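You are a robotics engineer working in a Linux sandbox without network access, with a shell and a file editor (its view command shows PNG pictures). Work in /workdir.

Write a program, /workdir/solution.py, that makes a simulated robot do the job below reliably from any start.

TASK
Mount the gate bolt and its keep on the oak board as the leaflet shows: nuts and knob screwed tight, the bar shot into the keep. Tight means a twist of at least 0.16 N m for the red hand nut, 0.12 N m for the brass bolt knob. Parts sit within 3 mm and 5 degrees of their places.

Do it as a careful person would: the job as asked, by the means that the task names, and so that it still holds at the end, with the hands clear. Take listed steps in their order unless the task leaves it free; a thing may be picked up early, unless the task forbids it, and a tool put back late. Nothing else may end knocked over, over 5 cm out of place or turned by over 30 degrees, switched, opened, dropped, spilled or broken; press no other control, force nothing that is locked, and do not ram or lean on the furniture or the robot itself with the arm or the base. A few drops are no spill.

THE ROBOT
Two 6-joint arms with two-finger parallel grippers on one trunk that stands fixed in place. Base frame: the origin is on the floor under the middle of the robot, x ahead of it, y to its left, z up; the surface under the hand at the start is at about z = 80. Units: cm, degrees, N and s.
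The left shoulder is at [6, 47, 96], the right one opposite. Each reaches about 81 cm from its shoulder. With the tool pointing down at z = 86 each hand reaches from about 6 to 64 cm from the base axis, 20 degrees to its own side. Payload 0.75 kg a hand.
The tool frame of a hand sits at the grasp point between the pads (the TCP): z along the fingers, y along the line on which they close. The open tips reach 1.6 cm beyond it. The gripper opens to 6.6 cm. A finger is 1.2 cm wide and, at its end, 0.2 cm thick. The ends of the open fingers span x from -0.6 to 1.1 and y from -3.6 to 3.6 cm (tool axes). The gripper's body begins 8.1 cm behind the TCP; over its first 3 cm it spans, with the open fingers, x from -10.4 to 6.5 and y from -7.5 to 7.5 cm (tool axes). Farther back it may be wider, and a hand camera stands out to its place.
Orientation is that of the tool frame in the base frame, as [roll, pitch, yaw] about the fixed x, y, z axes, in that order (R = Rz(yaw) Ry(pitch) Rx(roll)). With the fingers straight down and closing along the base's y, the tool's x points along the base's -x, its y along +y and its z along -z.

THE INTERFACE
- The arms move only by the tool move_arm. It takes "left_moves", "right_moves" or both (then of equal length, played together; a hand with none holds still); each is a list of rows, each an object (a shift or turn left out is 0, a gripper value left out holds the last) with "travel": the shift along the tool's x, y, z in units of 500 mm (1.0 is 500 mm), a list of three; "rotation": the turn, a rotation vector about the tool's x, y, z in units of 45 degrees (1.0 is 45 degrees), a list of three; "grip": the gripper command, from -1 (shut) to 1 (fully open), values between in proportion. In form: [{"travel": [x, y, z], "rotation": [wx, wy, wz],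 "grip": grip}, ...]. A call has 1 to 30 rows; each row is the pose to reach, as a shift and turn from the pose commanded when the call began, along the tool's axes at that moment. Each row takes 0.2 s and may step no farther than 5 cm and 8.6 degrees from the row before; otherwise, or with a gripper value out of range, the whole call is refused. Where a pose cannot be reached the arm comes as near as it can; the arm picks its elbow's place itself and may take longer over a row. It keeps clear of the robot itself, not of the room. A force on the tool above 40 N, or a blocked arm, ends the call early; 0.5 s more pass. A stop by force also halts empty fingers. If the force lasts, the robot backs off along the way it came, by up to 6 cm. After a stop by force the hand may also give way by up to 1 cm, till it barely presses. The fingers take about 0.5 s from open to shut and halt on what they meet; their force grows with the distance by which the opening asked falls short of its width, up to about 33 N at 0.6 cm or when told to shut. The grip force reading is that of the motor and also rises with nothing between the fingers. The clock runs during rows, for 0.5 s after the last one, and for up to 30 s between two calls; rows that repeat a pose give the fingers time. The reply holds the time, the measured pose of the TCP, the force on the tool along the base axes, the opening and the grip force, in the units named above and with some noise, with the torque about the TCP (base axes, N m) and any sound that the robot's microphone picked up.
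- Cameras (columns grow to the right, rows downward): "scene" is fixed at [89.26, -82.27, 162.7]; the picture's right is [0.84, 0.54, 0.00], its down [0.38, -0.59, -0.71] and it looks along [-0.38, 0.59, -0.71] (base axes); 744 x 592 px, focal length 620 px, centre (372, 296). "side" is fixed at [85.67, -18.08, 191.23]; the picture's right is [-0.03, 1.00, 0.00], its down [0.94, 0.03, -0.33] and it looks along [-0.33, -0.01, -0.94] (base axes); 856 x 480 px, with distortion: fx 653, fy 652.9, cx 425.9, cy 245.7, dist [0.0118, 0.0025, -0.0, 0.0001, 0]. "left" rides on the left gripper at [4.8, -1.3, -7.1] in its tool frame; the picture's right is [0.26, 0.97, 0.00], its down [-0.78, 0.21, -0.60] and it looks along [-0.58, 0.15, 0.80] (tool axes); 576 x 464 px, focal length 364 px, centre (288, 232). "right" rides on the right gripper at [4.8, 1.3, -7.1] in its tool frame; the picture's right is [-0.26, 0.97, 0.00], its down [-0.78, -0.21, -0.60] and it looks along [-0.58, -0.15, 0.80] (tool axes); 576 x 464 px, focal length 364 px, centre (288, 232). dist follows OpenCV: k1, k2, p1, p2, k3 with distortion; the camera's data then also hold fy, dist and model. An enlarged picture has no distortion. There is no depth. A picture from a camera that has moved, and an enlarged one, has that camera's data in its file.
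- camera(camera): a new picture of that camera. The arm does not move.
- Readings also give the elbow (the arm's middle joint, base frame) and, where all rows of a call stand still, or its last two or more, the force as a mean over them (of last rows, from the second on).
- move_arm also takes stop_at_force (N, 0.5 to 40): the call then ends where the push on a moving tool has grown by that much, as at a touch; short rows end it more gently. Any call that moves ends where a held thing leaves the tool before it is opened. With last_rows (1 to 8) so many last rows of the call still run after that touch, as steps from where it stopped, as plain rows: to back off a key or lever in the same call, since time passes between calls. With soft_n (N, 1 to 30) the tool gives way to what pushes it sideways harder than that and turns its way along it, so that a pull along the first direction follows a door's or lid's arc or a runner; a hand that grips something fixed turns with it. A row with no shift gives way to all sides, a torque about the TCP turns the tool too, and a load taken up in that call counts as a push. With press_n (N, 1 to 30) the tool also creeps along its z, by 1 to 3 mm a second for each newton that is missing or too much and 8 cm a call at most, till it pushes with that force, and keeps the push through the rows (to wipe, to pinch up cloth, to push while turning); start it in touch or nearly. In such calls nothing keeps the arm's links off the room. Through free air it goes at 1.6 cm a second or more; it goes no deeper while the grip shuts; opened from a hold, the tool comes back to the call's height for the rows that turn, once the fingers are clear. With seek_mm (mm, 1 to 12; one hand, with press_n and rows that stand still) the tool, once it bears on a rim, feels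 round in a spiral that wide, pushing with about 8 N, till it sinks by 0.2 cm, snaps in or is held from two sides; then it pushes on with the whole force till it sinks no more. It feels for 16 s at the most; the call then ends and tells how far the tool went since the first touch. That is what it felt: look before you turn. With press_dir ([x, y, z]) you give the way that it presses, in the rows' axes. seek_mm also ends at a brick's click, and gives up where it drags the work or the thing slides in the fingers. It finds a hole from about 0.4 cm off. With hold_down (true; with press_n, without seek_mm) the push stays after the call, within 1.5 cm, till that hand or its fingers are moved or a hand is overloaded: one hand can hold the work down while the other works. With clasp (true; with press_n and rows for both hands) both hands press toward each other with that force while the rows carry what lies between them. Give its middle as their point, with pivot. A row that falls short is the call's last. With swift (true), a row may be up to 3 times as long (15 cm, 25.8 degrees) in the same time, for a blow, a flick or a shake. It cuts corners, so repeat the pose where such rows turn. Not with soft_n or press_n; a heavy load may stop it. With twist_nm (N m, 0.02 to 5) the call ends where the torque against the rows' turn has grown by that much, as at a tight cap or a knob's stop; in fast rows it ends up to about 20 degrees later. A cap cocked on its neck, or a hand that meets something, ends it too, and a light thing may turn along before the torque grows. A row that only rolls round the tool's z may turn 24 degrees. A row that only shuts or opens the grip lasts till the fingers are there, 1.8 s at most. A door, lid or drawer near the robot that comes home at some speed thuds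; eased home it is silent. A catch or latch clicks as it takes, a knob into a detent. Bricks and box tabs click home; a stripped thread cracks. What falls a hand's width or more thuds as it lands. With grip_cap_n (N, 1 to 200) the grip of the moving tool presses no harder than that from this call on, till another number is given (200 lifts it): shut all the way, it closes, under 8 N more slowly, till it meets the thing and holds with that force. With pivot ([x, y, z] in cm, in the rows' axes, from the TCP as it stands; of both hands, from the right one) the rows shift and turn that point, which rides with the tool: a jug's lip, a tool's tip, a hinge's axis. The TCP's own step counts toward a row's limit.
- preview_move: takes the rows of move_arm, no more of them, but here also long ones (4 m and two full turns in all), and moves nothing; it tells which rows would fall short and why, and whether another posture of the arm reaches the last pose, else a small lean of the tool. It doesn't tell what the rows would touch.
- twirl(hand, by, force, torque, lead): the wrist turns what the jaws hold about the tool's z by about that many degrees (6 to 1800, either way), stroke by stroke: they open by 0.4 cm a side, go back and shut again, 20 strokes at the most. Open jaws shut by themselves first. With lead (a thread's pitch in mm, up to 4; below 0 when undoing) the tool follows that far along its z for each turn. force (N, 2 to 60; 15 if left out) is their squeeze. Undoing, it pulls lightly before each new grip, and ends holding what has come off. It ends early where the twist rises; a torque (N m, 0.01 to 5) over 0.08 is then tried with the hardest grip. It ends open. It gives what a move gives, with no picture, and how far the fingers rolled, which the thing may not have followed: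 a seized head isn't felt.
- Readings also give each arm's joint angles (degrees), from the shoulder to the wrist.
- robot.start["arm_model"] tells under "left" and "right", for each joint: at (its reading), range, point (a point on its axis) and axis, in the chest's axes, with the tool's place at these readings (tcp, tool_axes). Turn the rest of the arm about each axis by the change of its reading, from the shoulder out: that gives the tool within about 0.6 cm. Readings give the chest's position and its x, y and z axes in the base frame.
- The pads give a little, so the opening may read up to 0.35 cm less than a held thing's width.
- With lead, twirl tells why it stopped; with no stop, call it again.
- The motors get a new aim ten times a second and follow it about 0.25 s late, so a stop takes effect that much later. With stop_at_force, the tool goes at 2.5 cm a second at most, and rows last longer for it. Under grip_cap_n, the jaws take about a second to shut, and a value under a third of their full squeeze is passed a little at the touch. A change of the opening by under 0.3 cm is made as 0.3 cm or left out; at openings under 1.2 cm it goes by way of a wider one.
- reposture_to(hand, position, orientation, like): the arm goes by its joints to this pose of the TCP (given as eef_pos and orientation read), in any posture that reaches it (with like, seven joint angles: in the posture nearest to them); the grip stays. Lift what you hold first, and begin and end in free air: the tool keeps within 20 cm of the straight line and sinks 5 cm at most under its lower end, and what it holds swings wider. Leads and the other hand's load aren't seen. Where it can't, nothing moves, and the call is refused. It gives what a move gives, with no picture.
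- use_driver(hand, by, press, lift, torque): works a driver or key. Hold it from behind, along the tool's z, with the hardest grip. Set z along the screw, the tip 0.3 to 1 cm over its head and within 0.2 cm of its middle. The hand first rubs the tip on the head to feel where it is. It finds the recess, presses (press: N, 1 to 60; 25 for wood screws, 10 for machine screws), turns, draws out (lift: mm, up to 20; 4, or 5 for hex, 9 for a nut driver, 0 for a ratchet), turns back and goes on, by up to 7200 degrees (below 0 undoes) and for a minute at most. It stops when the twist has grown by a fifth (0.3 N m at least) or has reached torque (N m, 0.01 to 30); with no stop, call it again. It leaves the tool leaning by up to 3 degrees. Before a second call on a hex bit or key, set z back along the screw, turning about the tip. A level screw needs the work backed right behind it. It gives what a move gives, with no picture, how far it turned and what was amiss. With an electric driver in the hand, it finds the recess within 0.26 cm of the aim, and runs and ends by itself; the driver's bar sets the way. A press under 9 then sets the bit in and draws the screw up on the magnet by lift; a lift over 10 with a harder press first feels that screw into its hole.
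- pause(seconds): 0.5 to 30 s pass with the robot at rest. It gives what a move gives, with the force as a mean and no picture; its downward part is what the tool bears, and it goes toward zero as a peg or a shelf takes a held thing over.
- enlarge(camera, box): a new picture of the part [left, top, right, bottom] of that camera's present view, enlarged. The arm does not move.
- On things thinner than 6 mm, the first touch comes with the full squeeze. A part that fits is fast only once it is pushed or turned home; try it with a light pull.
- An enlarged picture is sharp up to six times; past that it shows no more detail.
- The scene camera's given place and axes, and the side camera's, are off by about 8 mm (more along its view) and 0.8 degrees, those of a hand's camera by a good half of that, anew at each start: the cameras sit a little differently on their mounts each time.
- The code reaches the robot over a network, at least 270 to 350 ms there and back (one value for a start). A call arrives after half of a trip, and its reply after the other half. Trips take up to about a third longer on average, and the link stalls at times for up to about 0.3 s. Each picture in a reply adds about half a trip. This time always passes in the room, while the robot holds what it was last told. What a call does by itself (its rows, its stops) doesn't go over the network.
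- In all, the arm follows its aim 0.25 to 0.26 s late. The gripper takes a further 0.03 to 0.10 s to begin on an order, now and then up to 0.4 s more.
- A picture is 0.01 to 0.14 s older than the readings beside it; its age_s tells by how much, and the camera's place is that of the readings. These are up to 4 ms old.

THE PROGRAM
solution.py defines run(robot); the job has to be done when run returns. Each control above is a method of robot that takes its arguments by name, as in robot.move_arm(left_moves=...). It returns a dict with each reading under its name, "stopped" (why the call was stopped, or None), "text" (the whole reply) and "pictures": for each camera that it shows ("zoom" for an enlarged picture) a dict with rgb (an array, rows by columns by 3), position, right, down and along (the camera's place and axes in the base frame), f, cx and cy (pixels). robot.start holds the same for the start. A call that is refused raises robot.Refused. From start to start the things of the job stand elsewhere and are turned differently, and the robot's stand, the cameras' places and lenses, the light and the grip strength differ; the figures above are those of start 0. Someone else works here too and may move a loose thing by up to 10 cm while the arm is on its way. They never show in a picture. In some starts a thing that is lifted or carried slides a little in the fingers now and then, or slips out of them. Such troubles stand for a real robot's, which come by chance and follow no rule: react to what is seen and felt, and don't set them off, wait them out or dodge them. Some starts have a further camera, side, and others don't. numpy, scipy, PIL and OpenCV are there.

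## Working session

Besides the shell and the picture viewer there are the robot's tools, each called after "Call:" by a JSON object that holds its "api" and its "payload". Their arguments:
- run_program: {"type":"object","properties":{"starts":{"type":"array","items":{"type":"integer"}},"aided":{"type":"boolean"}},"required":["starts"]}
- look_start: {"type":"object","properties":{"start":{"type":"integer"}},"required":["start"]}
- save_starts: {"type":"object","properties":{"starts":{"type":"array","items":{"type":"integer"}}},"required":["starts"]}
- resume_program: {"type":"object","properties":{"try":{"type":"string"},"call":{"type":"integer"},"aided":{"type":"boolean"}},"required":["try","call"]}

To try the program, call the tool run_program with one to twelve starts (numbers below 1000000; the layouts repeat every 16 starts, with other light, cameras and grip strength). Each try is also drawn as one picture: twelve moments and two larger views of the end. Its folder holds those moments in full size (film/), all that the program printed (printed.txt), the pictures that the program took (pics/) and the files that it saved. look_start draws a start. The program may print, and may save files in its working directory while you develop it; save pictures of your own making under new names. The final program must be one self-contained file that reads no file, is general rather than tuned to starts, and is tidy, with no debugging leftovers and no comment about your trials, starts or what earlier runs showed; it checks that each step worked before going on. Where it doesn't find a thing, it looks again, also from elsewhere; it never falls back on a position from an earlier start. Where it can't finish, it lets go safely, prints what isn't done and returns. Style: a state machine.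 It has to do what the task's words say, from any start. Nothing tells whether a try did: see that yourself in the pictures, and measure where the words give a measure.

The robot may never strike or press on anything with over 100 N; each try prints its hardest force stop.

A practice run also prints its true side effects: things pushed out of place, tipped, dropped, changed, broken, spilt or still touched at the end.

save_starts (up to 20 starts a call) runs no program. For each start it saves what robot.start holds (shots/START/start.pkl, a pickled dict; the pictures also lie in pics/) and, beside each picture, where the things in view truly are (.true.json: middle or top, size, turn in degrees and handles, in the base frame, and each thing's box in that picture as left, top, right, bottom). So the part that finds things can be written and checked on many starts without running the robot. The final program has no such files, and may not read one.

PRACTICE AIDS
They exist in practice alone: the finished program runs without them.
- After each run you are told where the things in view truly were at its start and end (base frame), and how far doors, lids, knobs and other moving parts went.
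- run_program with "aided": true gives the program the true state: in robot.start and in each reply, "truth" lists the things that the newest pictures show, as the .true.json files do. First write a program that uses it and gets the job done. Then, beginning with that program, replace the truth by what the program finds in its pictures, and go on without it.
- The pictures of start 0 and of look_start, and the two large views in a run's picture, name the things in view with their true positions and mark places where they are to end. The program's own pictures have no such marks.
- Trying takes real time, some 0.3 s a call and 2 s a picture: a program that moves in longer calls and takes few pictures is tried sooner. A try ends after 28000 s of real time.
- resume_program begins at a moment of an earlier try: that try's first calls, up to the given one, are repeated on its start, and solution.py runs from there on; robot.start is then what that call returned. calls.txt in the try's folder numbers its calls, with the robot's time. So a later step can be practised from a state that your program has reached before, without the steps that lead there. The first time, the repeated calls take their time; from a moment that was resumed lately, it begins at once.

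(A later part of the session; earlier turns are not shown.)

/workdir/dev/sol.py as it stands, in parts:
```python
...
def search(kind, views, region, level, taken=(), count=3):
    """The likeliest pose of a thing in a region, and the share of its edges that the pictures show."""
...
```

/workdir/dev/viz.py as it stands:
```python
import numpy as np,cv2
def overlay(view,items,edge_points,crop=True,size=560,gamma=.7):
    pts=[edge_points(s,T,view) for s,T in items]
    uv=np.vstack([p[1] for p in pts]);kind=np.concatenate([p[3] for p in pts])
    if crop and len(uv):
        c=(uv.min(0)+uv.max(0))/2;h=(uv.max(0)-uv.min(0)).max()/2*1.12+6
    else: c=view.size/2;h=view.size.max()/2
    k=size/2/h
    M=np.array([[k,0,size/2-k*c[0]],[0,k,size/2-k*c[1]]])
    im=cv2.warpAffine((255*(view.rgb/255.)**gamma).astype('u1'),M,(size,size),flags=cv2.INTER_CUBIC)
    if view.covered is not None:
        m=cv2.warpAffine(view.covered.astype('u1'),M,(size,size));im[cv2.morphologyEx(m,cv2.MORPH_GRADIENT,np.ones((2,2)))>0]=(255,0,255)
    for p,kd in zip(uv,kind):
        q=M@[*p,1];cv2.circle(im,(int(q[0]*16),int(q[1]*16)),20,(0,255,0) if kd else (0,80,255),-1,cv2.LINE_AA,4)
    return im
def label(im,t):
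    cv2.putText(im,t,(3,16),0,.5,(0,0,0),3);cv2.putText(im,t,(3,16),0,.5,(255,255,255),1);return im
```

```bash
cd /workdir; cat dev/dev.py dev/ov.py dev/ed.py dev/build.sh
```

```text
"""development wrapper: trace, overlays, snapshots"""
import sys,os,pickle,time,traceback,io
sys.path.insert(0,'/workdir/dev')
import cv2;cv2.setNumThreads(1)
import sol,numpy as np
from sol import *
from viz import overlay,label
np.set_printoptions(precision=2,suppress=True,linewidth=200)
class G:n=0;clock=0;job=None;truth=None;fits=[];f=None;ov=0
def log(*a):G.f.write(f'[{G.n} {G.clock:.0f}s] '+' '.join(str(x) for x in a)+'\n');G.f.flush()
class Rob:
    def __init__(s,robot):s.robot=robot;s.start=robot.start;s.Refused=robot.Refused;s.calls=open('moves.txt','w')
    def __getattr__(s,name):
        def call(**kw):
            try:r=getattr(s.robot,name)(**kw)
            except s.Refused as e:log('REFUSED',e);raise
            G.n+=1;G.clock=r.get('clock',G.clock)
            if r.get('truth'):G.truth=r['truth']
            if r.get('stopped'):log('STOP',r['stopped'])
            if name=='move_arm':
                sd='left' if 'left_moves' in kw else 'right';t=r['text']
                s.calls.write(f"{G.n} {G.clock} {sd[0]} rows{len(kw[sd+'_moves'])} p{r[sd+'_eef_pos']} F{r[sd+'_ft_force']} M{r[sd+'_moment']} w{r[sd+'_grip_width']} f{r[sd+'_finger_force']}\n");s.calls.flush()
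                for l in t.split('\n'):
                    if any(w in l.lower() for w in('sound','heard','thud','crack','click','short','itself')):log('TEXT',l[:200])
            return r
        return call
REG={}
for k in (OAK,TRAY,LEAFLET,PLATE,KEEP,BAR,NUT,KNOB):REG['k'+k.name]=k
for s in STEPS:REG['s'+s.name]=s
def snap(job):
    ids={id(v):k for k,v in REG.items()}
    class P(pickle.Pickler):
        def persistent_id(s,o):
            if isinstance(o,Rob):return 'robot'
            if isinstance(o,np.ndarray) and o.ndim==3 and o.dtype=='u1':return 'rgb'
            return ids.get(id(o))
    for a in job.hands.arms:a.reply={k:v for k,v in a.reply.items() if k not in('pictures','truth')}
    import gzip
    with gzip.open(f'snap/{G.n}.pkl.gz','wb',1) as f:P(f).dump(job)
def unsnap(path,robot):
    import gzip
    class U(pickle.Unpickler):
        def persistent_load(s,k):return robot if k=='robot' else None if k=='rgb' else REG[k]
    return U(gzip.open(path,'rb')).load()
FIT=sol.fit
def fit_(sights,T,*a,**k):
    r=FIT(sights,T,*a,**k)
    if G.fits is not None:G.fits.append((sights,r,T))
    return r
sol.fit=fit_
def show(name,best=False):
    if not G.fits:return ''
    sights,(T,share),T0=max(G.fits,key=lambda f:f[1][1]) if best else G.fits[-1]
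    try:
        im=np.hstack([overlay(v,[(s,T)],edge_points,crop=False,size=480) for s,v in sights[-2:]])
        cv2.imwrite(f'ov/{G.n:04d}_{name}.jpg',label(im,f'{G.n} {name} {share:.2f}')[...,::-1],[1,82])
    except Exception as e:log('ov fail',e)
    d=inv(T0)@T
    return f'share {share:.2f} d{d[:3,3]} {rotvec(d[:3,:3])}'
def wrap(owner,name,after,fits=False):
    f=getattr(owner,name)
    def g(*a,**k):
        if fits:G.fits=[]
        r='FAIL'
        try:r=f(*a,**k);return r
        finally:
            try:log(name,after(a,k,r))
            except Exception as e:log(name,'log fail',repr(e))
            if fits:G.fits=None
    setattr(owner,name,g)
def brief(T):return f'{T[:3,3]} z{T[:3,2]} yaw{angle_about(Z,X,T[:3,0]):.1f}'
wrap(Hands,'sight_oak',lambda a,k,r:show('oak',True)+' '+brief(a[0].bench.oak.T),True)
wrap(Hands,'sight_marks',lambda a,k,r:show('marks'),True)
wrap(Hands,'sight_held',lambda a,k,r:show('held',True)+f' w{a[1].width} nominal {a[1].held.T[:3,3]}',True)
wrap(Hands,'grasp',lambda a,k,r:show('grasp')+f' w{a[1].width}',True)
wrap(Bench,'refit',lambda a,k,r:a[1]+' '+show('refit')+' '+brief(a[0].mounted[a[1]].T),True)
wrap(Hands,'close_in',lambda a,k,r:f'miss {a[1].miss(a[2],PAD)} w{a[1].width}')
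wrap(Hands,'wind',lambda a,k,r:f'{r} {a[3]:.0f} twist {a[1].twist:.3f} q5 {a[1].q[5]:.0f}')
wrap(Hands,'lower',lambda a,k,r:f'{r} part-goal {difference(a[1].T@a[1].held.T,a[2])} entry {a[3]}')
wrap(Hands,'travel',lambda a,k,r:f'{a[1].side} to {a[2][:3,3]} lean {angle(a[2][:3,2],-Z):.0f} miss {a[1].miss(a[2])[:3]} q {a[1].q.round()}')
wrap(Arm,'settle',lambda a,k,r:f'{r}' if r=='FAIL' else f'{r:.3f} miss {a[0].miss(a[1],a[2])}')
wrap(Planner,'fetch',lambda a,k,r:r and f'{r.arm.side} {r.grip.use} cost {r.cost:.1f} thing {brief(r.thing.T)} spot {None if r.spot is None else r.spot[:3,3]}')
def bench_log(a,k,r):
    B=a[0];return f'missed {[m.name for m in r]} oak {B.oak and brief(B.oak.T)} '+' '.join(f'\n      {t.kind.name} {brief(t.T)}' for t in B.loose)
wrap(Bench,'survey',bench_log)
wrap(sol,'measure_joints',lambda a,k,r:f'{r} {[x.offsets for x in a[0]]}')
FOL=Arm.follow
def follow_(a,path,learn=True,**k):
    q0=a.q;r=FOL(a,path,learn,**k)
    with open('lead.txt','a') as f:f.write(' '.join(f'{x:.4f}' for x in np.r_[G.n,a.sign,learn and not r,a.held.kind.weight if a.held else 0,a.aim-a.read,a.heading,path[-1]-q0,path[-1]-a.q,a.chain.slopes(a.q)[2],a.q,len(path)])+'\n')
    return r
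Arm.follow=follow_
IDF=sol.identify
def identify_(kind,poses,views):
    if len(views)>1:return IDF(kind,poses,views)
    T,share=IDF(kind,poses,views);G.fits=[([(kind.shape,views[0])],(T,share),poses[0])];log('identify',kind.name,show('first'));G.fits=None;return T,share
sol.identify=identify_
def runner(resume=None,until=None,prepare=None,limit=3000):
    def run(robot):
        G.f=open('trace.txt','w');G.fits=None;os.makedirs('snap',exist_ok=True);os.makedirs('ov',exist_ok=True);R=Rob(robot)
        if resume:G.n=resume[1];job=unsnap(f'/workdir/runs/{resume[0]}/snap/{resume[1]}.pkl.gz',R)
        else:job=Job(R)
        G.job=job
        for a in job.hands.arms:
            if not hasattr(a,'sag'):a.sag=np.zeros(6)
        if prepare:prepare(job,R)
        P=print
        def pr(*a):
            log('PRINT',*a)
            if not str(a[0]).endswith(': done'):P(f'[{G.n}]',*a)
        sol.print=pr
        try:
            while job.state is not State.DONE and G.clock<limit:
                if until and until(job):break
                log('=====',job.state.name,job.step.name,f'cpu {time.process_time():.0f}')
                if G.n and job.state not in(State.SCREW,):snap(job)
                job.advance()
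        except Exception:log(traceback.format_exc());P(traceback.format_exc()[-700:])
        P(f'end {G.clock:.0f}s todo {len(job.todo)}')
    return run
import sys,glob,cv2,numpy as np
# ov.py RUN first last [filter]
fs=[f for f in sorted(glob.glob(f'/workdir/runs/{sys.argv[1]}/ov/*.jpg')) if int(sys.argv[2])<=int(f.split('/')[-1][:4])<=int(sys.argv[3]) and (len(sys.argv)<5 or any(w in f for w in sys.argv[4].split(',')))]
t=[]
for f in fs:
    im=cv2.imread(f);t+=[im[40:440,i:i+480].copy() for i in range(0,im.shape[1],480)];t[-im.shape[1]//480][:20]=im[:20,:480]
t=t[:12];n=4 if len(t)>6 else 3
while len(t)%n:t.append(0*t[0])
im=np.vstack([np.hstack(t[i:i+n]) for i in range(0,len(t),n)]);cv2.imwrite('/tmp/a.png',cv2.resize(im,None,fx=.8,fy=.8,interpolation=cv2.INTER_AREA) if n==4 else im)
"""python dev/ed.py  (script on stdin; kept in /tmp/last_edit.py; all or nothing)"""
import glob,sys,os
S={}
def _f(n):
    f=n if isinstance(n,str) else glob.glob(f'/workdir/dev/src/{n}*')[0]
    S.setdefault(f,open(f).read());return f
def sub(n,a,b):
    f=_f(n);assert S[f].count(a)==1,(f,S[f].count(a),a);S[f]=S[f].replace(a,b)
def block(n,start,end,new):
    f=_f(n);s=S[f];assert s.count(start)==1,(f,s.count(start),start);a=s.index(start);b=s.index(end,a+1) if end else len(s);S[f]=s[:a]+new+s[b:]
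src=open(sys.argv[1]).read() if len(sys.argv)>1 else sys.stdin.read();open('/tmp/last_edit.py','w').write(src)
exec(src)
for f,s in S.items():open(f,'w').write(s)
print('edited' if os.system('bash /workdir/dev/build.sh')==0 else 'BUILD FAILED')
cd /workdir/dev; cat src/*.py > sol.py; python -c "import sol"
```

```bash
cd /workdir/runs/025_start32; ls; grep -n "=====" trace.txt | awk '{print $1,$2,$4,$5,$6}' | uniq -f2 | tail -32 | tr '\n' ';'; echo; awk -F'[][ ]' '$2>=405 && $2<=445' trace.txt | cut -c1-190
```

```text
calls.txt
film
film.png
lead.txt
moves.txt
ov
pics
printed.txt
snap
solution.py
trace.txt
63:[96 195s] CHECK bolt plate;68:[98 195s] PLAN bolt plate;70:[98 195s] PICK keep cpu;78:[112 221s] RELAY keep cpu;81:[119 239s] PLAN keep cpu;83:[119 239s] PICK keep cpu;91:[132 266s] SEAT keep cpu;100:[148 294s] CHECK keep cpu;105:[150 294s] PLAN keep cpu;107:[150 294s] PICK nut 1;114:[161 317s] SEAT nut 1;123:[171 338s] SCREW nut 1;156:[225 493s] TIGHTEN nut 1;161:[234 507s] PLAN nut 1;163:[234 507s] PICK nut 2;171:[249 538s] RELAY nut 2;174:[255 549s] PLAN nut 2;176:[255 549s] PICK nut 2;184:[271 579s] SEAT nut 2;194:[285 608s] SCREW nut 2;227:[342 763s] TIGHTEN nut 2;232:[352 779s] PLAN nut 2;234:[352 779s] PICK nut 3;242:[365 805s] RELAY nut 3;245:[371 818s] PLAN nut 3;247:[371 818s] PICK nut 3;255:[386 846s] SEAT nut 3;293:[443 949s] RECOVER nut 3;296:[452 966s] SURVEY nut 3;323:[493 1038s] PLAN nut 3;325:[493 1038s] PICK nut 3;332:[506 1087s] SEAT nut 3;
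[406 884s] sight_held share 0.86 d[ 0.01  0.01 -0.01] [ 0.06 -0.08 -0.  ] w2.24 nominal [ 0.1  -0.05  3.5 ]
[407 884s] sight_marks share 0.92 d[ 0.04 -0.14  0.  ] [ 0.   -0.    0.04]
[412 893s] settle 0.105 miss [-0.1  -0.03 -0.   -0.08  0.08  0.05]
[414 896s] sight_held share 0.88 d[ 0.01 -0.02  0.  ] [-0.33 -0.41 -0.  ] w2.24 nominal [ 0.11 -0.06  3.5 ]
[416 902s] sight_held share 0.87 d[0.02 0.   0.01] [ 0.05 -0.35 -0.01] w2.24 nominal [ 0.11 -0.08  3.49]
[417 905s] lower False part-goal [-0.1   0.19  2.06  0.35 -0.13 -0.39] entry 1.0
[418 907s] travel right to [ 35.52 -22.35  89.77] lean 4 miss [-0.18  0.09 -0.23] q [  42.   11.  108.   -5.   58. -159.]
[420 907s] sight_oak share 0.64 d[ 0.04 -0.23  0.08] [ 0.38  0.17 -1.31] [ 39.89 -14.71  82.94] z[-0.01  0.02  1.  ] yaw-91.0
[420 907s] sight_marks share 0.74 d[0.01 0.06 0.  ] [-0.    0.   -0.47]
[422 911s] sight_held share 0.87 d[ 0.01 -0.02 -0.01] [-0.68 -0.14  0.01] w2.24 nominal [ 0.12 -0.1   3.5 ]
[423 911s] sight_marks share 0.87 d[-0.02 -0.08  0.  ] [ 0.    0.   -0.05]
[426 917s] settle 0.029 miss [-0.02 -0.02 -0.04  0.44  0.12 -0.03]
[428 919s] sight_held share 0.87 d[ 0.01 -0.01 -0.01] [-0.09 -0.38 -0.01] w2.24 nominal [ 0.13 -0.11  3.51]
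[430 926s] sight_held share 0.87 d[0.   0.01 0.02] [ 0.17 -0.07 -0.01] w2.24 nominal [ 0.12 -0.11  3.5 ]
[431 928s] lower False part-goal [-0.17  0.02  2.05  0.02 -0.07 -0.09] entry 1.0
[432 930s] travel right to [ 35.   -22.22  89.83] lean 5 miss [-0.17  0.1  -0.1 ] q [  43.   10.  109.   -6.   59. -155.]
[434 930s] sight_oak share 0.64 d[ 0.06 -0.24  0.02] [ 0.15 -0.05 -0.68] [ 39.63 -14.76  82.97] z[-0.01  0.02  1.  ] yaw-92.2
[434 930s] sight_marks share 0.82 d[0.01 0.05 0.  ] [-0.    0.   -0.39]
[436 934s] sight_held share 0.87 d[ 0.01 -0.01 -0.01] [-0.2  -0.04  0.  ] w2.24 nominal [ 0.12 -0.12  3.51]
[437 934s] sight_marks share 0.84 d[-0.02 -0.08  0.  ] [-0.   -0.   -0.04]
[438 937s] settle 0.034 miss [-0.    0.03 -0.02  0.03 -0.03 -0.12]
[440 940s] sight_held share 0.86 d[-0.    0.    0.01] [ 0.24 -0.16 -0.01] w2.24 nominal [ 0.12 -0.12  3.5 ]
[442 946s] sight_held share 0.87 d[0.02 0.   0.01] [ 0.09 -0.43 -0.02] w2.24 nominal [ 0.11 -0.13  3.49]
[443 949s] lower False part-goal [-0.04  0.05  2.07  0.44  0.08 -0.22] entry 1.0
[443 949s] PRINT nut 3, seat: the nut does not go on
[443 949s] ===== RECOVER nut 3 cpu 66
```

```bash
cd /workdir/runs/025_start32; awk -F'[][ ]' '($2>=161 && $2<=176) || ($2>=271 && $2<=290) || ($2>=384 && $2<=406)' trace.txt | cut -c1-190; awk '$1>=392 && $1<=403' moves.txt; cd /workdir; python dev/ov.py 025_start32 386 402
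```

```text
[161 317s] sight_held share 0.79 d[ 0.04 -0.03 -0.1 ] [-0.62 -0.91 -0.01] w2.28 nominal [0.49 0.02 3.59]
[161 317s] ===== SEAT nut 1 cpu 41
[163 329s] travel right to [ 39.81 -12.8   90.11] lean 1 miss [-0.05  0.12 -0.35] q [  45.   27.   81.   -0.   70. -162.]
[165 329s] sight_oak share 0.70 d[0.12 0.03 0.04] [-0.55  0.61 -0.09] [ 40.62 -14.68  83.25] z[-0.   -0.01  1.  ] yaw-89.2
[165 329s] sight_marks share 0.77 d[-0.01 -0.01  0.  ] [ 0.   -0.   -0.18]
[167 332s] sight_held share 0.83 d[-0.01  0.01  0.04] [-0.11  0.01  0.  ] w2.28 nominal [0.5  0.02 3.55]
[168 332s] sight_marks share 0.69 d[ 0.07 -0.04  0.  ] [-0.   -0.   -0.06]
[169 335s] settle 0.025 miss [ 0.   -0.03 -0.08 -0.31  0.04 -0.1 ]
[171 338s] sight_held share 0.85 d[ 0.02 -0.01  0.01] [-0.47 -0.62  0.  ] w2.28 nominal [0.48 0.04 3.54]
[171 338s] lower True part-goal [-0.01  0.02  0.73 -0.4   0.25  0.09] entry 1.0
[171 338s] ===== SCREW nut 1 cpu 42
[174 352s] wind False 325 twist 0.034 q5 160
[174 352s] ===== SCREW nut 1 cpu 42
[271 579s] sight_held share 0.80 d[ 0.02 -0.02 -0.01] [-0.47 -0.94  0.  ] w2.28 nominal [ 0.35 -0.01  3.5 ]
[271 579s] ===== SEAT nut 2 cpu 51
[273 589s] travel right to [ 35.82 -15.14  90.06] lean 3 miss [-0.32 -0.01 -0.04] q [  47.   19.   95.   -1.   63. -160.]
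[275 589s] sight_oak share 0.70 d[-0.11  0.08 -0.05] [-2.22 -0.04  0.24] [ 40.6  -14.78  83.27] z[ 0.01 -0.01  1.  ] yaw-89.5
[275 589s] sight_marks share 0.84 d[ 0.01 -0.    0.  ] [-0.   -0.   -0.06]
[277 593s] sight_held share 0.85 d[0.   0.01 0.02] [ 0.11 -0.19 -0.  ] w2.28 nominal [0.35 0.   3.48]
[278 593s] sight_marks share 0.00 d[0. 0. 0.] [0. 0. 0.]
[281 599s] settle 0.039 miss [-0.02 -0.04 -0.01  0.22 -0.2   0.22]
[283 602s] sight_held share 0.85 d[ 0.05 -0.02  0.03] [-0.66 -1.36 -0.  ] w2.28 nominal [ 0.3  -0.    3.45]
[285 608s] sight_held share 0.85 d[0.01 0.01 0.01] [ 0.34 -0.15 -0.  ] w2.28 nominal [0.29 0.01 3.44]
[285 608s] lower True part-goal [ 0.01 -0.02  0.73 -0.22 -0.37  0.34] entry 1.0
[285 608s] ===== SCREW nut 2 cpu 52
[288 622s] wind False 325 twist 0.063 q5 160
[288 622s] ===== SCREW nut 2 cpu 52
[384 844s] close_in miss [ 0.07  0.03  0.25  0.11 -0.18 -0.03] w2.24
[384 844s] grasp share 0.77 d[ 0.03  0.04 -0.08] [ 0.95 -0.    0.  ] w2.24
[386 846s] sight_held share 0.82 d[ 0.02  0.04 -0.08] [ 0.65 -0.31 -0.  ] w2.24 nominal [ 0.23 -0.    3.54]
[386 846s] ===== SEAT nut 3 cpu 60
[388 856s] travel right to [ 35.95 -22.79  90.09] lean 3 miss [-0.37 -0.07 -0.19] q [  39.   10.  108.   -1.   58. -163.]
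[390 856s] sight_oak share 0.63 d[-0.27 -0.23 -0.49] [-1.53 -1.75  0.72] [ 40.38 -14.65  82.97] z[-0.01  0.01  1.  ] yaw-88.7
[390 856s] sight_marks share 0.65 d[-0.02  0.02  0.  ] [-0.    0.   -0.18]
[392 860s] sight_held share 0.83 d[ 0.01  0.01 -0.  ] [ 0.06 -0.29  0.  ] w2.24 nominal [ 0.22 -0.01  3.54]
[393 860s] sight_marks share 0.84 d[ 0.08 -0.09  0.  ] [ 0.   -0.    0.05]
[396 866s] settle 0.060 miss [-0.03 -0.05 -0.03  0.22 -0.23  0.15]
[398 869s] sight_held share 0.83 d[0.05 0.04 0.  ] [ 0.92 -1.11 -0.01] w2.24 nominal [ 0.16 -0.03  3.54]
[400 876s] sight_held share 0.88 d[0.04 0.03 0.04] [ 0.89 -0.99 -0.02] w2.24 nominal [ 0.11 -0.04  3.5 ]
[401 878s] lower False part-goal [ 0.14  0.14  2.25  0.54 -0.27 -0.2 ] entry 1.0
[402 880s] travel right to [ 35.78 -22.5   89.82] lean 5 miss [-0.07 -0.   -0.23] q [  41.   10.  109.   -4.   57. -160.]
[404 880s] sight_oak share 0.64 d[-0.08 -0.09 -0.11] [-0.79 -0.37 -0.61] [ 40.22 -14.64  82.85] z[0.   0.02 1.  ] yaw-89.5
[404 880s] sight_marks share 0.67 d[-0.    0.03  0.  ] [-0.    0.   -0.27]
[406 884s] sight_held share 0.86 d[ 0.01  0.01 -0.01] [ 0.06 -0.08 -0.  ] w2.24 nominal [ 0.1  -0.05  3.5 ]
394 862.9 r rows5 p[37.78, -22.14, 88.71] F[0.9, 1.1, 3.0] M[-0.07, 0.18, -0.03] w2.24 f33.6
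395 864.6 r rows4 p[37.7, -22.29, 88.46] F[-2.4, -1.3, 1.6] M[0.07, -0.23, 0.06] w2.24 f33.2
396 866.2 r rows4 p[37.69, -22.3, 88.41] F[-1.8, -1.4, 2.1] M[-0.01, -0.09, 0.03] w2.24 f33.1
397 868.6 r rows8 p[37.84, -22.32, 88.06] F[-0.8, -0.1, 15.6] M[-0.17, 0.24, 0.02] w2.24 f32.8
399 875.6 r rows27 p[37.79, -22.33, 88.02] F[-1.4, -1.0, 14.5] M[0.0, 0.08, -0.01] w2.24 f32.8
401 878.2 r rows6 p[37.73, -22.29, 89.25] F[2.5, 0.9, -5.7] M[0.17, -0.1, -0.06] w2.24 f33.3
402 880.1 r rows5 p[35.37, -23.38, 90.21] F[7.2, 5.6, -3.1] M[0.13, 0.0, 0.0] w2.24 f33.7
```

View /tmp/a.png

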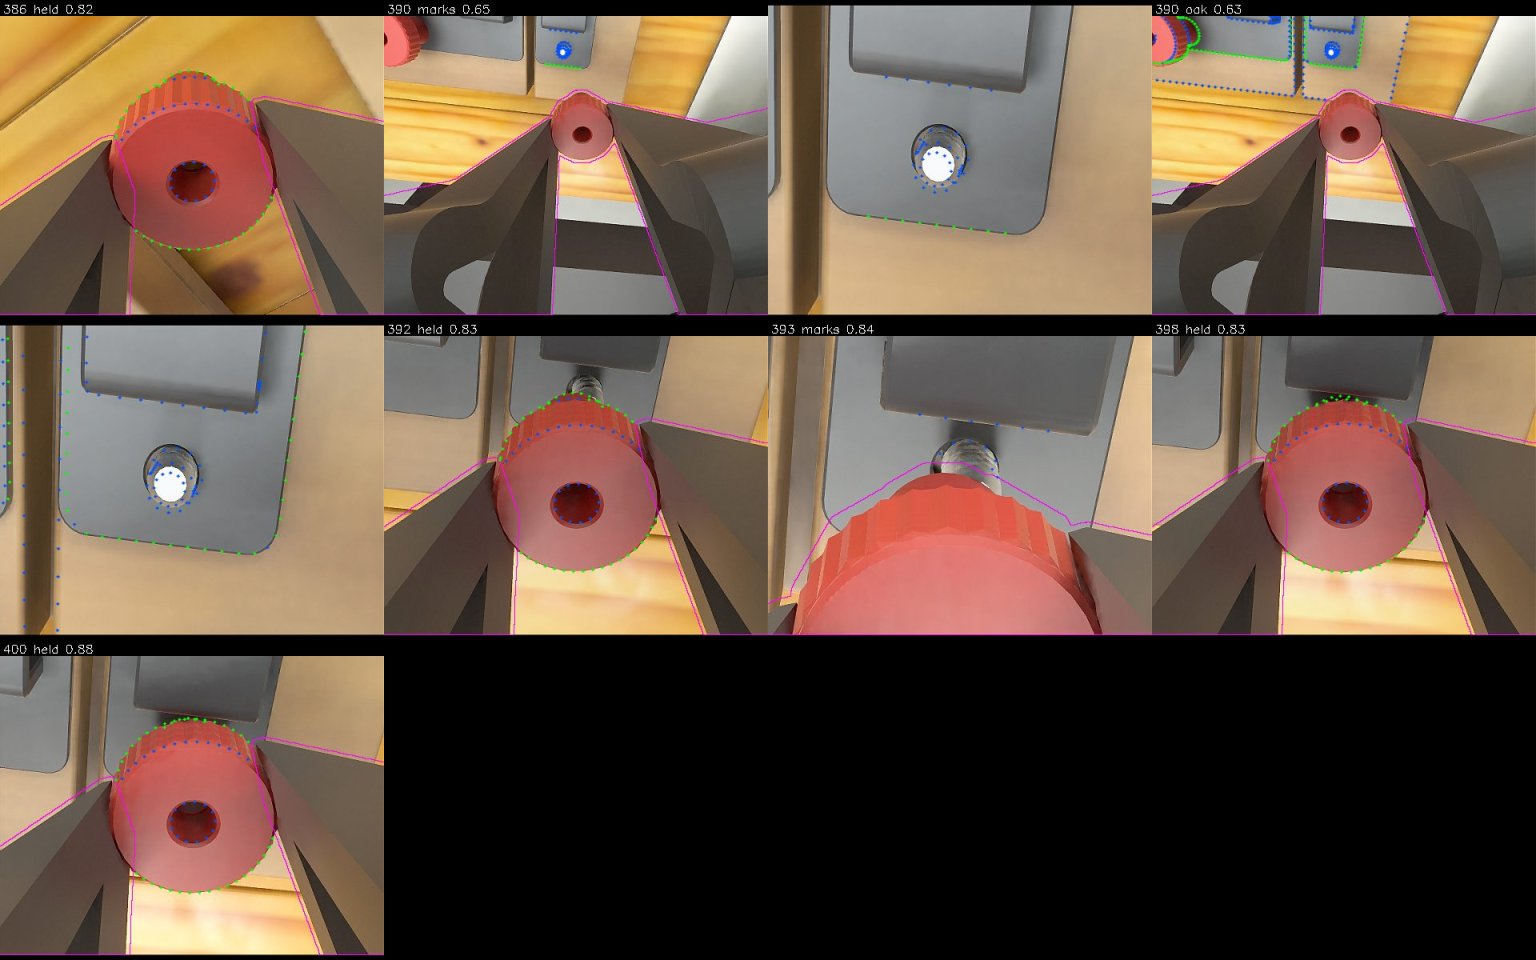

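```bash
cd /workdir/runs; cat > /tmp/z.py <<'E'
import sys,re,numpy as np
for r in sys.argv[1:]:
    print(r);st='';line=''
    for l in open(f'/workdir/runs/{r}/trace.txt'):
        if '=====' in l:
            s=' '.join(l.split('=====')[1].split('cpu')[0].split())
            if s!=st:
                if line:print('  ',st,line)
                line='';st=s
        m=re.search(r'sight_oak share (\S+) d.*\] \[\s*(\S+)\s+(\S+)\s+(\S+)\s*\] z\[\s*(\S+)\s+(\S+)\s+\S+\s*\] yaw(\S+)',l)
        if m:line+=f' {float(m[4])-83:.2f}({m[1][1:]},{float(m[7])+90:.0f})'
        m=re.search(r'lower (\S+) part-goal \[\s*(\S+)\s+(\S+)\s+(\S+)',l)
        if m:line+=f' <{m[1][0]} {m[4]}>'
    print('  ',st,line)
E
python /tmp/z.py 025_start32 025_start33 025_start37 025_start39
```

```text
025_start32
   SEAT bolt plate  0.20(.76,1) <T 0.75>
   CHECK bolt plate  0.24(.67,1)
   SEAT keep  0.25(.71,1) <T 0.45>
   CHECK keep  0.19(.65,1)
   SEAT nut 1  0.25(.70,1) <T 0.73>
   SCREW nut 1  0.21(.70,1) 0.21(.69,1) 0.24(.69,1) 0.25(.68,1) 0.25(.68,0) 0.23(.69,1)
   TIGHTEN nut 1  0.32(.68,0)
   SEAT nut 2  0.27(.70,0) <T 0.73>
   SCREW nut 2  0.39(.64,0) 0.43(.66,0) 0.36(.61,0) 0.38(.63,0) 0.39(.63,1) 0.42(.67,1)
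   TIGHTEN nut 2  0.46(.68,1)
   SEAT nut 3  -0.03(.63,1) <F 2.25> -0.15(.64,0) <F 2.06> -0.06(.64,-1) <F 2.05> -0.03(.64,-2) <F 2.07>
   SEAT nut 3  0.00(.67,-4) <F 2.08> -0.01(.66,-5) <F 2.12> -0.02(.66,-6) <F 2.18> -0.02(.65,-7) <F 2.13>
025_start33
   SEAT bolt plate  0.46(.59,-0) <F 2.12> 0.53(.64,1) <T 0.5>
   CHECK bolt plate  0.49(.62,0)
   SEAT keep  0.46(.52,0) <T 0.47>
   CHECK keep  0.36(.53,1)
   SEAT nut 1  0.54(.53,0) <T 0.7>
   SCREW nut 1  0.52(.62,1) 0.54(.62,1) 0.54(.64,1) 0.56(.64,1) 0.54(.63,1) 0.58(.63,1)
   TIGHTEN nut 1  0.55(.62,1)
   SEAT nut 2  0.42(.58,0) <F 1.1>
   SEAT nut 2  0.25(.59,-0) <T 0.81>
   SCREW nut 2  0.38(.56,1) 0.38(.54,1) 0.40(.53,2) 0.38(.54,3) 0.38(.54,3) 0.40(.53,4)
   TIGHTEN nut 2  0.47(.53,4)
   SEAT nut 3  0.22(.51,4) <T 0.79>
   SCREW nut 3  0.33(.44,4) 0.31(.46,4) 0.28(.44,4) 0.33(.49,4) 0.32(.47,4) 0.34(.47,4) 0.33(.48,4) 0.31(.45,4)
   TIGHTEN nut 3  0.34(.45,4)
   INSERT bar  0.34(.38,4)
   INSERT bar  0.19(.54,6) 0.39(.60,5) 0.40(.65,5) 0.29(.57,5) 0.43(.44,5) 0.43(.35,5)
025_start37
   SEAT bolt plate  0.44(.70,-1) <T 0.69>
   CHECK bolt plate  0.46(.63,0)
   SEAT keep  0.46(.68,-0) <T 0.49>
   CHECK keep  0.42(.59,-0)
   SEAT nut 1  0.51(.65,-1) <T 0.72>
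   SCREW nut 1  0.50(.73,-1) 0.51(.71,-1) 0.54(.73,-1) 0.53(.73,-1) 0.52(.73,-1) 0.52(.74,-1)
   TIGHTEN nut 1  0.52(.76,-0)
   SEAT nut 2  0.48(.73,-0) <T 0.78>
   SCREW nut 2  0.48(.61,-1) 0.54(.61,-1) 0.53(.61,-1) 0.53(.60,-1) 0.56(.61,-1) 0.56(.62,-1)
   TIGHTEN nut 2  0.61(.65,-1)
   SEAT nut 3  0.25(.65,-1) <F 2.2> 0.24(.61,-2) <F 2.13> 0.37(.62,-4) <F 2.32> 0.33(.61,-4) <F 2.11>
   SEAT nut 3  0.05(.60,-5) <F 2.16> 0.06(.60,-6) <F 1.98> 0.04(.61,-7) <F 2.22> 0.17(.62,-8) <F 1.9>
025_start39
   SEAT bolt plate  0.54(.73,0) <T 0.8>
   CHECK bolt plate  0.47(.68,0)
   SEAT keep  0.28(.69,1) <T 0.61>
   CHECK keep  0.27(.66,1)
   SEAT nut 1  0.38(.68,1) <T 0.78>
   SCREW nut 1  0.42(.67,0) 0.37(.65,0) 0.40(.66,0) 0.38(.66,0) 0.38(.66,0) 0.41(.66,0)
   TIGHTEN nut 1  0.40(.66,0)
   SEAT nut 2  0.28(.62,1) <F 2.09> 0.32(.64,1) <F 1.17> 0.32(.13,0)
   SEAT nut 2  0.64(.49,176) <F 1.72> 0.64(.23,176)
```

```bash
cd /workdir/runs/025_start39; awk -F'[][ ]' '($2>=255 && $2<=292)' trace.txt | cut -c1-170; awk '$1>=262 && $1<=292' moves.txt
```

```text
[255 544s] settle 0.049 miss [ 0.03  0.04  0.11  0.37 -0.26 -0.07]
[257 546s] sight_held share 0.85 d[-0.01  0.07  0.01] [ 1.7   0.32 -0.02] w2.27 nominal [ 0.25 -0.11  3.9 ]
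[259 553s] sight_held share 0.86 d[-0.05  0.06  0.01] [ 1.35  0.83 -0.06] w2.29 nominal [ 0.18 -0.15  3.89]
[260 556s] lower False part-goal [-0.06  0.09  2.09  0.12  0.19 -0.08] entry 1.0
[261 558s] travel right to [ 31.27 -10.26  90.39] lean 6 miss [-0.04 -0.02 -0.24] q [  58.   21.   91.   -6.   66. -157.]
[263 558s] sight_oak share 0.64 d[-0.18  0.03  0.04] [0.08 0.16 0.09] [35.71 -9.59 83.32] z[-0.02  0.01  1.  ] yaw-89.4
[263 558s] sight_marks share 0.67 d[ 0.05 -0.03  0.  ] [ 0.  -0.  -0.3]
[265 561s] sight_held share 0.85 d[ 0.01  0.03 -0.01] [ 0.59 -0.35  0.01] w2.29 nominal [ 0.18 -0.18  3.9 ]
[266 561s] sight_marks share 0.00 d[0. 0. 0.] [0. 0. 0.]
[271 571s] settle 0.034 miss [ 0.02  0.02  0.18  0.21 -0.33 -0.17]
[273 573s] sight_held share 0.85 d[-0.01  0.04 -0.02] [ 0.84 -0.18 -0.01] w2.27 nominal [ 0.15 -0.22  3.92]
[275 580s] sight_held share 0.85 d[-0.01  0.02  0.01] [ 0.49  0.31 -0.04] w2.27 nominal [ 0.14 -0.23  3.91]
[276 582s] lower False part-goal [-0.25 -0.29  1.17 -0.76  0.95 -0.12] entry 1.0
[277 584s] travel right to [ 31.24 -10.07  90.45] lean 8 miss [0.19 0.15 0.56] q [  59.   22.   91.   -8.   66. -155.]
[279 584s] sight_oak share 0.13 d[ 0.31 -0.85  1.01] [-0.82 -0.89 -3.01] [35.68 -9.64 83.32] z[-0.02  0.01  1.  ] yaw-89.7
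[279 584s] PRINT nut 2, seat: the oak board is not where it was
[279 584s] ===== RECOVER nut 2 cpu 53
[284 600s] travel right to [ 44.23 -10.28  86.93] lean 7 miss [-0.64  0.25 -2.03] q [41. 35. 71.  5. 68. 62.]
[285 600s] sight_held share 0.86 d[-0.14  0.1  -0.11] [ 2.67  3.92 -0.42] w2.23 nominal [-0.04 -0.29  4.01]
[289 610s] ===== SURVEY nut 2 cpu 53
[290 614s] travel right to [ 15. -30. 113.] lean 0 miss [-0.36  0.83 -0.22] q [ 60. -32. 105.  -0. 105.  60.]
[292 618s] travel right to [ 17. -27. 111.] lean 0 miss [-0.14  0.28  0.12] q [ 61. -24. 105.  -0. 100.  80.]
264 561.4 r rows5 p[32.7, -9.71, 89.41] F[-5.7, -7.7, -1.7] M[0.17, -0.21, 0.04] w2.29 f32.4
267 564.0 r rows4 p[33.09, -9.81, 88.86] F[0.6, 1.5, 2.1] M[-0.16, 0.15, -0.04] w2.27 f32.9
268 565.6 r rows4 p[32.91, -9.86, 88.74] F[0.8, 1.4, 2.9] M[-0.08, 0.0, 0.02] w2.27 f33.0
269 567.3 r rows4 p[32.72, -9.94, 88.59] F[0.3, -1.4, 2.0] M[-0.08, 0.05, 0.0] w2.27 f33.0
270 569.0 r rows4 p[32.8, -9.83, 88.56] F[0.6, 1.5, 2.6] M[-0.17, 0.21, -0.1] w2.27 f33.0
271 570.6 r rows4 p[32.81, -9.84, 88.54] F[-1.0, -0.2, 2.4] M[-0.03, -0.04, 0.03] w2.27 f32.7
272 572.8 r rows7 p[32.93, -9.87, 88.33] F[-1.2, -3.0, 10.0] M[0.11, 0.25, 0.03] w2.27 f33.1
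274 579.5 r rows27 p[32.86, -9.88, 88.32] F[-7.1, -10.7, 4.3] M[0.5, 0.02, 0.02] w2.27 f32.9
276 582.1 r rows6 p[32.61, -10.05, 88.63] F[1.8, 1.6, -13.8] M[0.32, 0.07, -0.01] w2.27 f33.1
277 584.0 r rows5 p[30.59, -11.49, 89.86] F[7.2, 12.6, -11.1] M[-0.12, 0.42, -0.05] w2.25 f32.5
280 586.6 l rows1 p[13.15, 30.28, 113.48] F[0.5, -0.4, 0.0] M[0.04, 0.0, -0.03] w3.64 f0.1
281 588.3 l rows4 p[13.15, 30.28, 113.48] F[0.4, -0.7, -0.3] M[-0.01, 0.0, -0.03] w3.64 f0.0
282 590.1 r rows5 p[30.36, -11.62, 91.33] F[2.1, 2.9, -16.9] M[0.28, 0.0, -0.01] w2.25 f32.9
283 597.0 r rows30 p[38.21, -12.85, 96.28] F[-5.8, -6.0, -9.1] M[-0.28, 0.08, 0.07] w2.23 f33.6
284 600.0 r rows11 p[44.31, -11.54, 89.05] F[-10.8, -12.0, 15.1] M[-0.3, 0.17, 0.1] w2.23 f32.9
286 602.6 r rows6 p[44.69, -10.87, 87.13] F[-4.9, -7.2, 19.3] M[-0.02, -0.09, 0.01] w2.02 f33.1
287 606.4 r rows15 p[44.79, -10.81, 87.09] F[-4.6, -10.3, 36.2] M[0.05, 0.19, 0.1] w2.02 f33.3
288 607.6 r rows1 p[44.64, -10.75, 86.34] F[-3.3, -7.8, 27.1] M[-0.44, 0.13, 0.05] w3.4 f0.2
289 609.7 r rows6 p[44.33, -10.77, 90.03] F[1.2, 0.6, -5.8] M[0.2, -0.16, -0.08] w3.42 f0.0
290 614.3 r rows18 p[14.51, -31.64, 112.88] F[2.1, 3.9, 3.7] M[0.28, -0.04, -0.02] w3.42 f0.0
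291 615.5 r rows1 p[14.42, -31.74, 112.94] F[2.4, 3.9, 2.7] M[0.21, -0.04, 0.01] w6.61 f0.0
292 617.7 r rows7 p[16.34, -28.17, 110.61] F[-1.6, -4.9, -3.6] M[-0.23, 0.04, 0.0] w6.61 f0.1
```

```bash
cd /workdir/runs/025_start32; ls pics | grep -E "^(38[89]|39[0-3])"; python - <<'E'
import cv2,glob,numpy as np
a=cv2.imread(glob.glob('pics/389*right.png')[0]);b=cv2.imread('ov/0390_oak.jpg')
a=cv2.resize(a[:150,:460],None,fx=3,fy=3,interpolation=cv2.INTER_CUBIC);b=cv2.resize(b[40:175,:385],(a.shape[1],484),interpolation=cv2.INTER_CUBIC)
cv2.imwrite('/tmp/a.png',np.vstack([a,b]))
E
```

```text
391_right.json
391_right.png
392_zoom.json
392_zoom.pngTraceback (most recent call last):
  File "<stdin>", line 2, in <module>
IndexError: list index out of range
```

View /tmp/a.png

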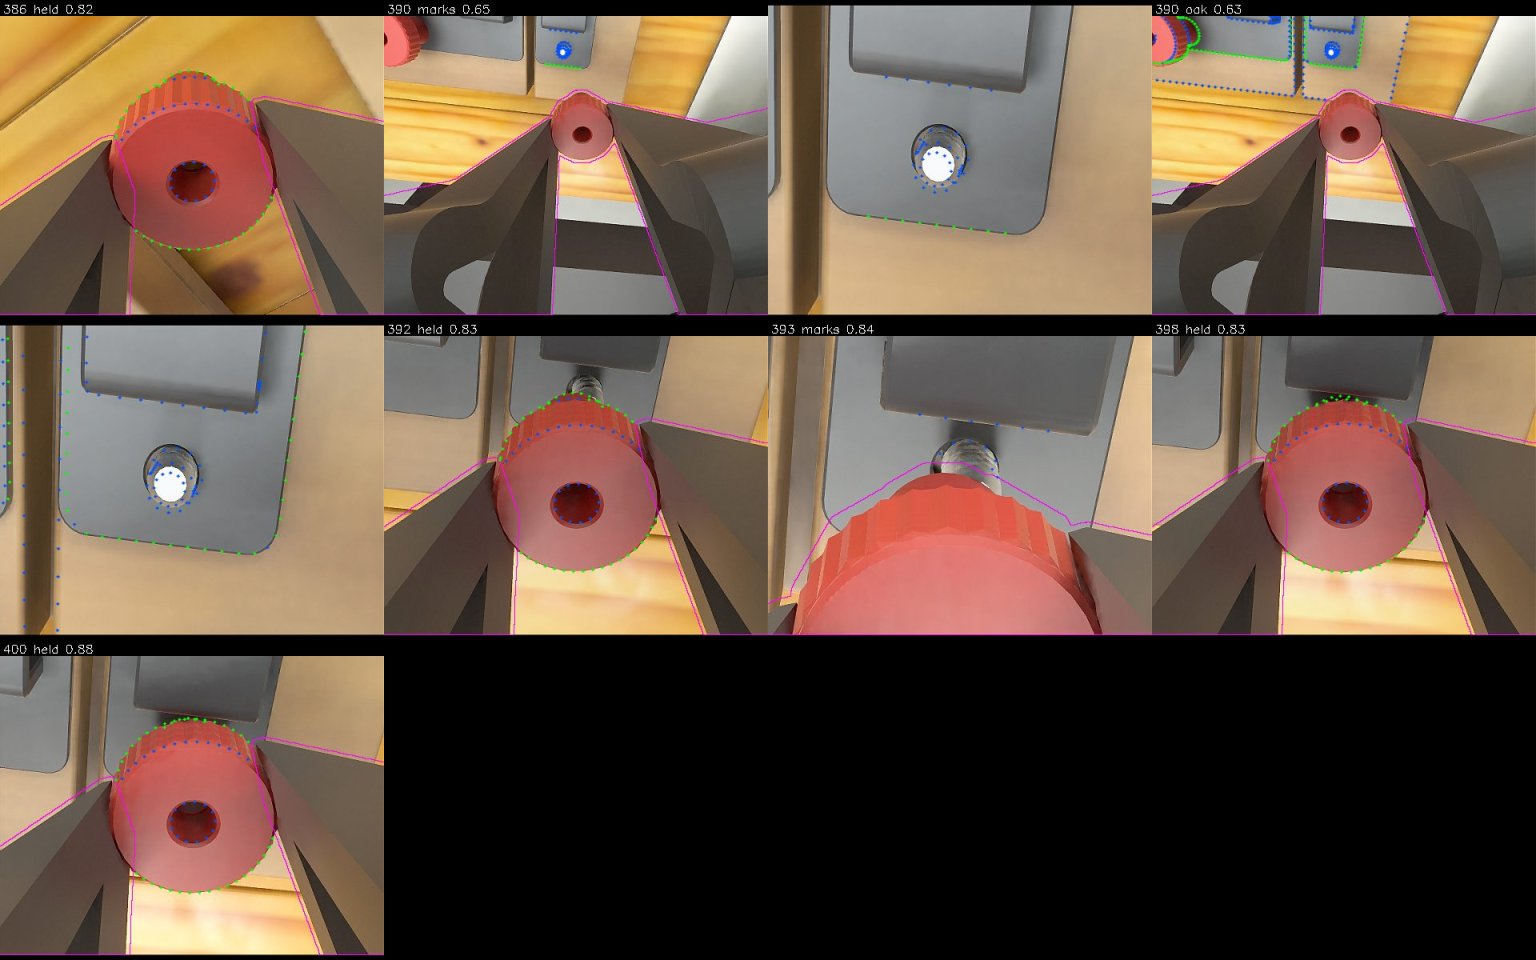

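```bash
cd /workdir/runs/025_start32; sed -n 386,394p calls.txt | cut -c1-150; ls pics | grep png | awk -F_ '$1>370 && $1<410' | tr '\n' ' '; ls /workdir/dev/bench; sed -n 1,30p /workdir/dev/viz.py
```

```text
386 846.5 s enlarge
387 853.6 s move_arm
388 856.1 s move_arm
389 856.4 s camera
390 856.9 s enlarge
391 859.9 s move_arm
392 860.2 s enlarge
393 860.8 s enlarge
394 862.9 s move_arm
372_right.png 373_zoom.png 381_right.png 382_zoom.png 391_right.png 392_zoom.png 402_zoom.png 406_zoom.png bench0.pkl
bench1.pkl
bench10.pkl
bench11.pkl
bench12.pkl
bench13.pkl
bench14.pkl
bench15.pkl
bench2.pkl
bench3.pkl
bench4.pkl
bench5.pkl
bench6.pkl
bench7.pkl
bench8.pkl
bench9.pkl
import numpy as np,cv2
def overlay(view,items,edge_points,crop=True,size=560,gamma=.7):
    pts=[edge_points(s,T,view) for s,T in items]
    uv=np.vstack([p[1] for p in pts]);kind=np.concatenate([p[3] for p in pts])
    if crop and len(uv):
        c=(uv.min(0)+uv.max(0))/2;h=(uv.max(0)-uv.min(0)).max()/2*1.12+6
    else: c=view.size/2;h=view.size.max()/2
    k=size/2/h
    M=np.array([[k,0,size/2-k*c[0]],[0,k,size/2-k*c[1]]])
    im=cv2.warpAffine((255*(view.rgb/255.)**gamma).astype('u1'),M,(size,size),flags=cv2.INTER_CUBIC)
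    if view.covered is not None:
        m=cv2.warpAffine(view.covered.astype('u1'),M,(size,size));im[cv2.morphologyEx(m,cv2.MORPH_GRADIENT,np.ones((2,2)))>0]=(255,0,255)
    for p,kd in zip(uv,kind):
        q=M@[*p,1];cv2.circle(im,(int(q[0]*16),int(q[1]*16)),20,(0,255,0) if kd else (0,80,255),-1,cv2.LINE_AA,4)
    return im
def label(im,t):
    cv2.putText(im,t,(3,16),0,.5,(0,0,0),3);cv2.putText(im,t,(3,16),0,.5,(255,255,255),1);return im
```

```bash
cd /workdir/runs/025_start32; python - <<'E'
import cv2,glob,numpy as np
o=[]
for f in('0390','0434'):
    b=cv2.imread(f'ov/{f}_oak.jpg');o.append(cv2.resize(b[40:175,:385],None,fx=3,fy=3,interpolation=cv2.INTER_CUBIC))
cv2.imwrite('/tmp/a.png',np.vstack(o))
E
```

```text
(no output)
```

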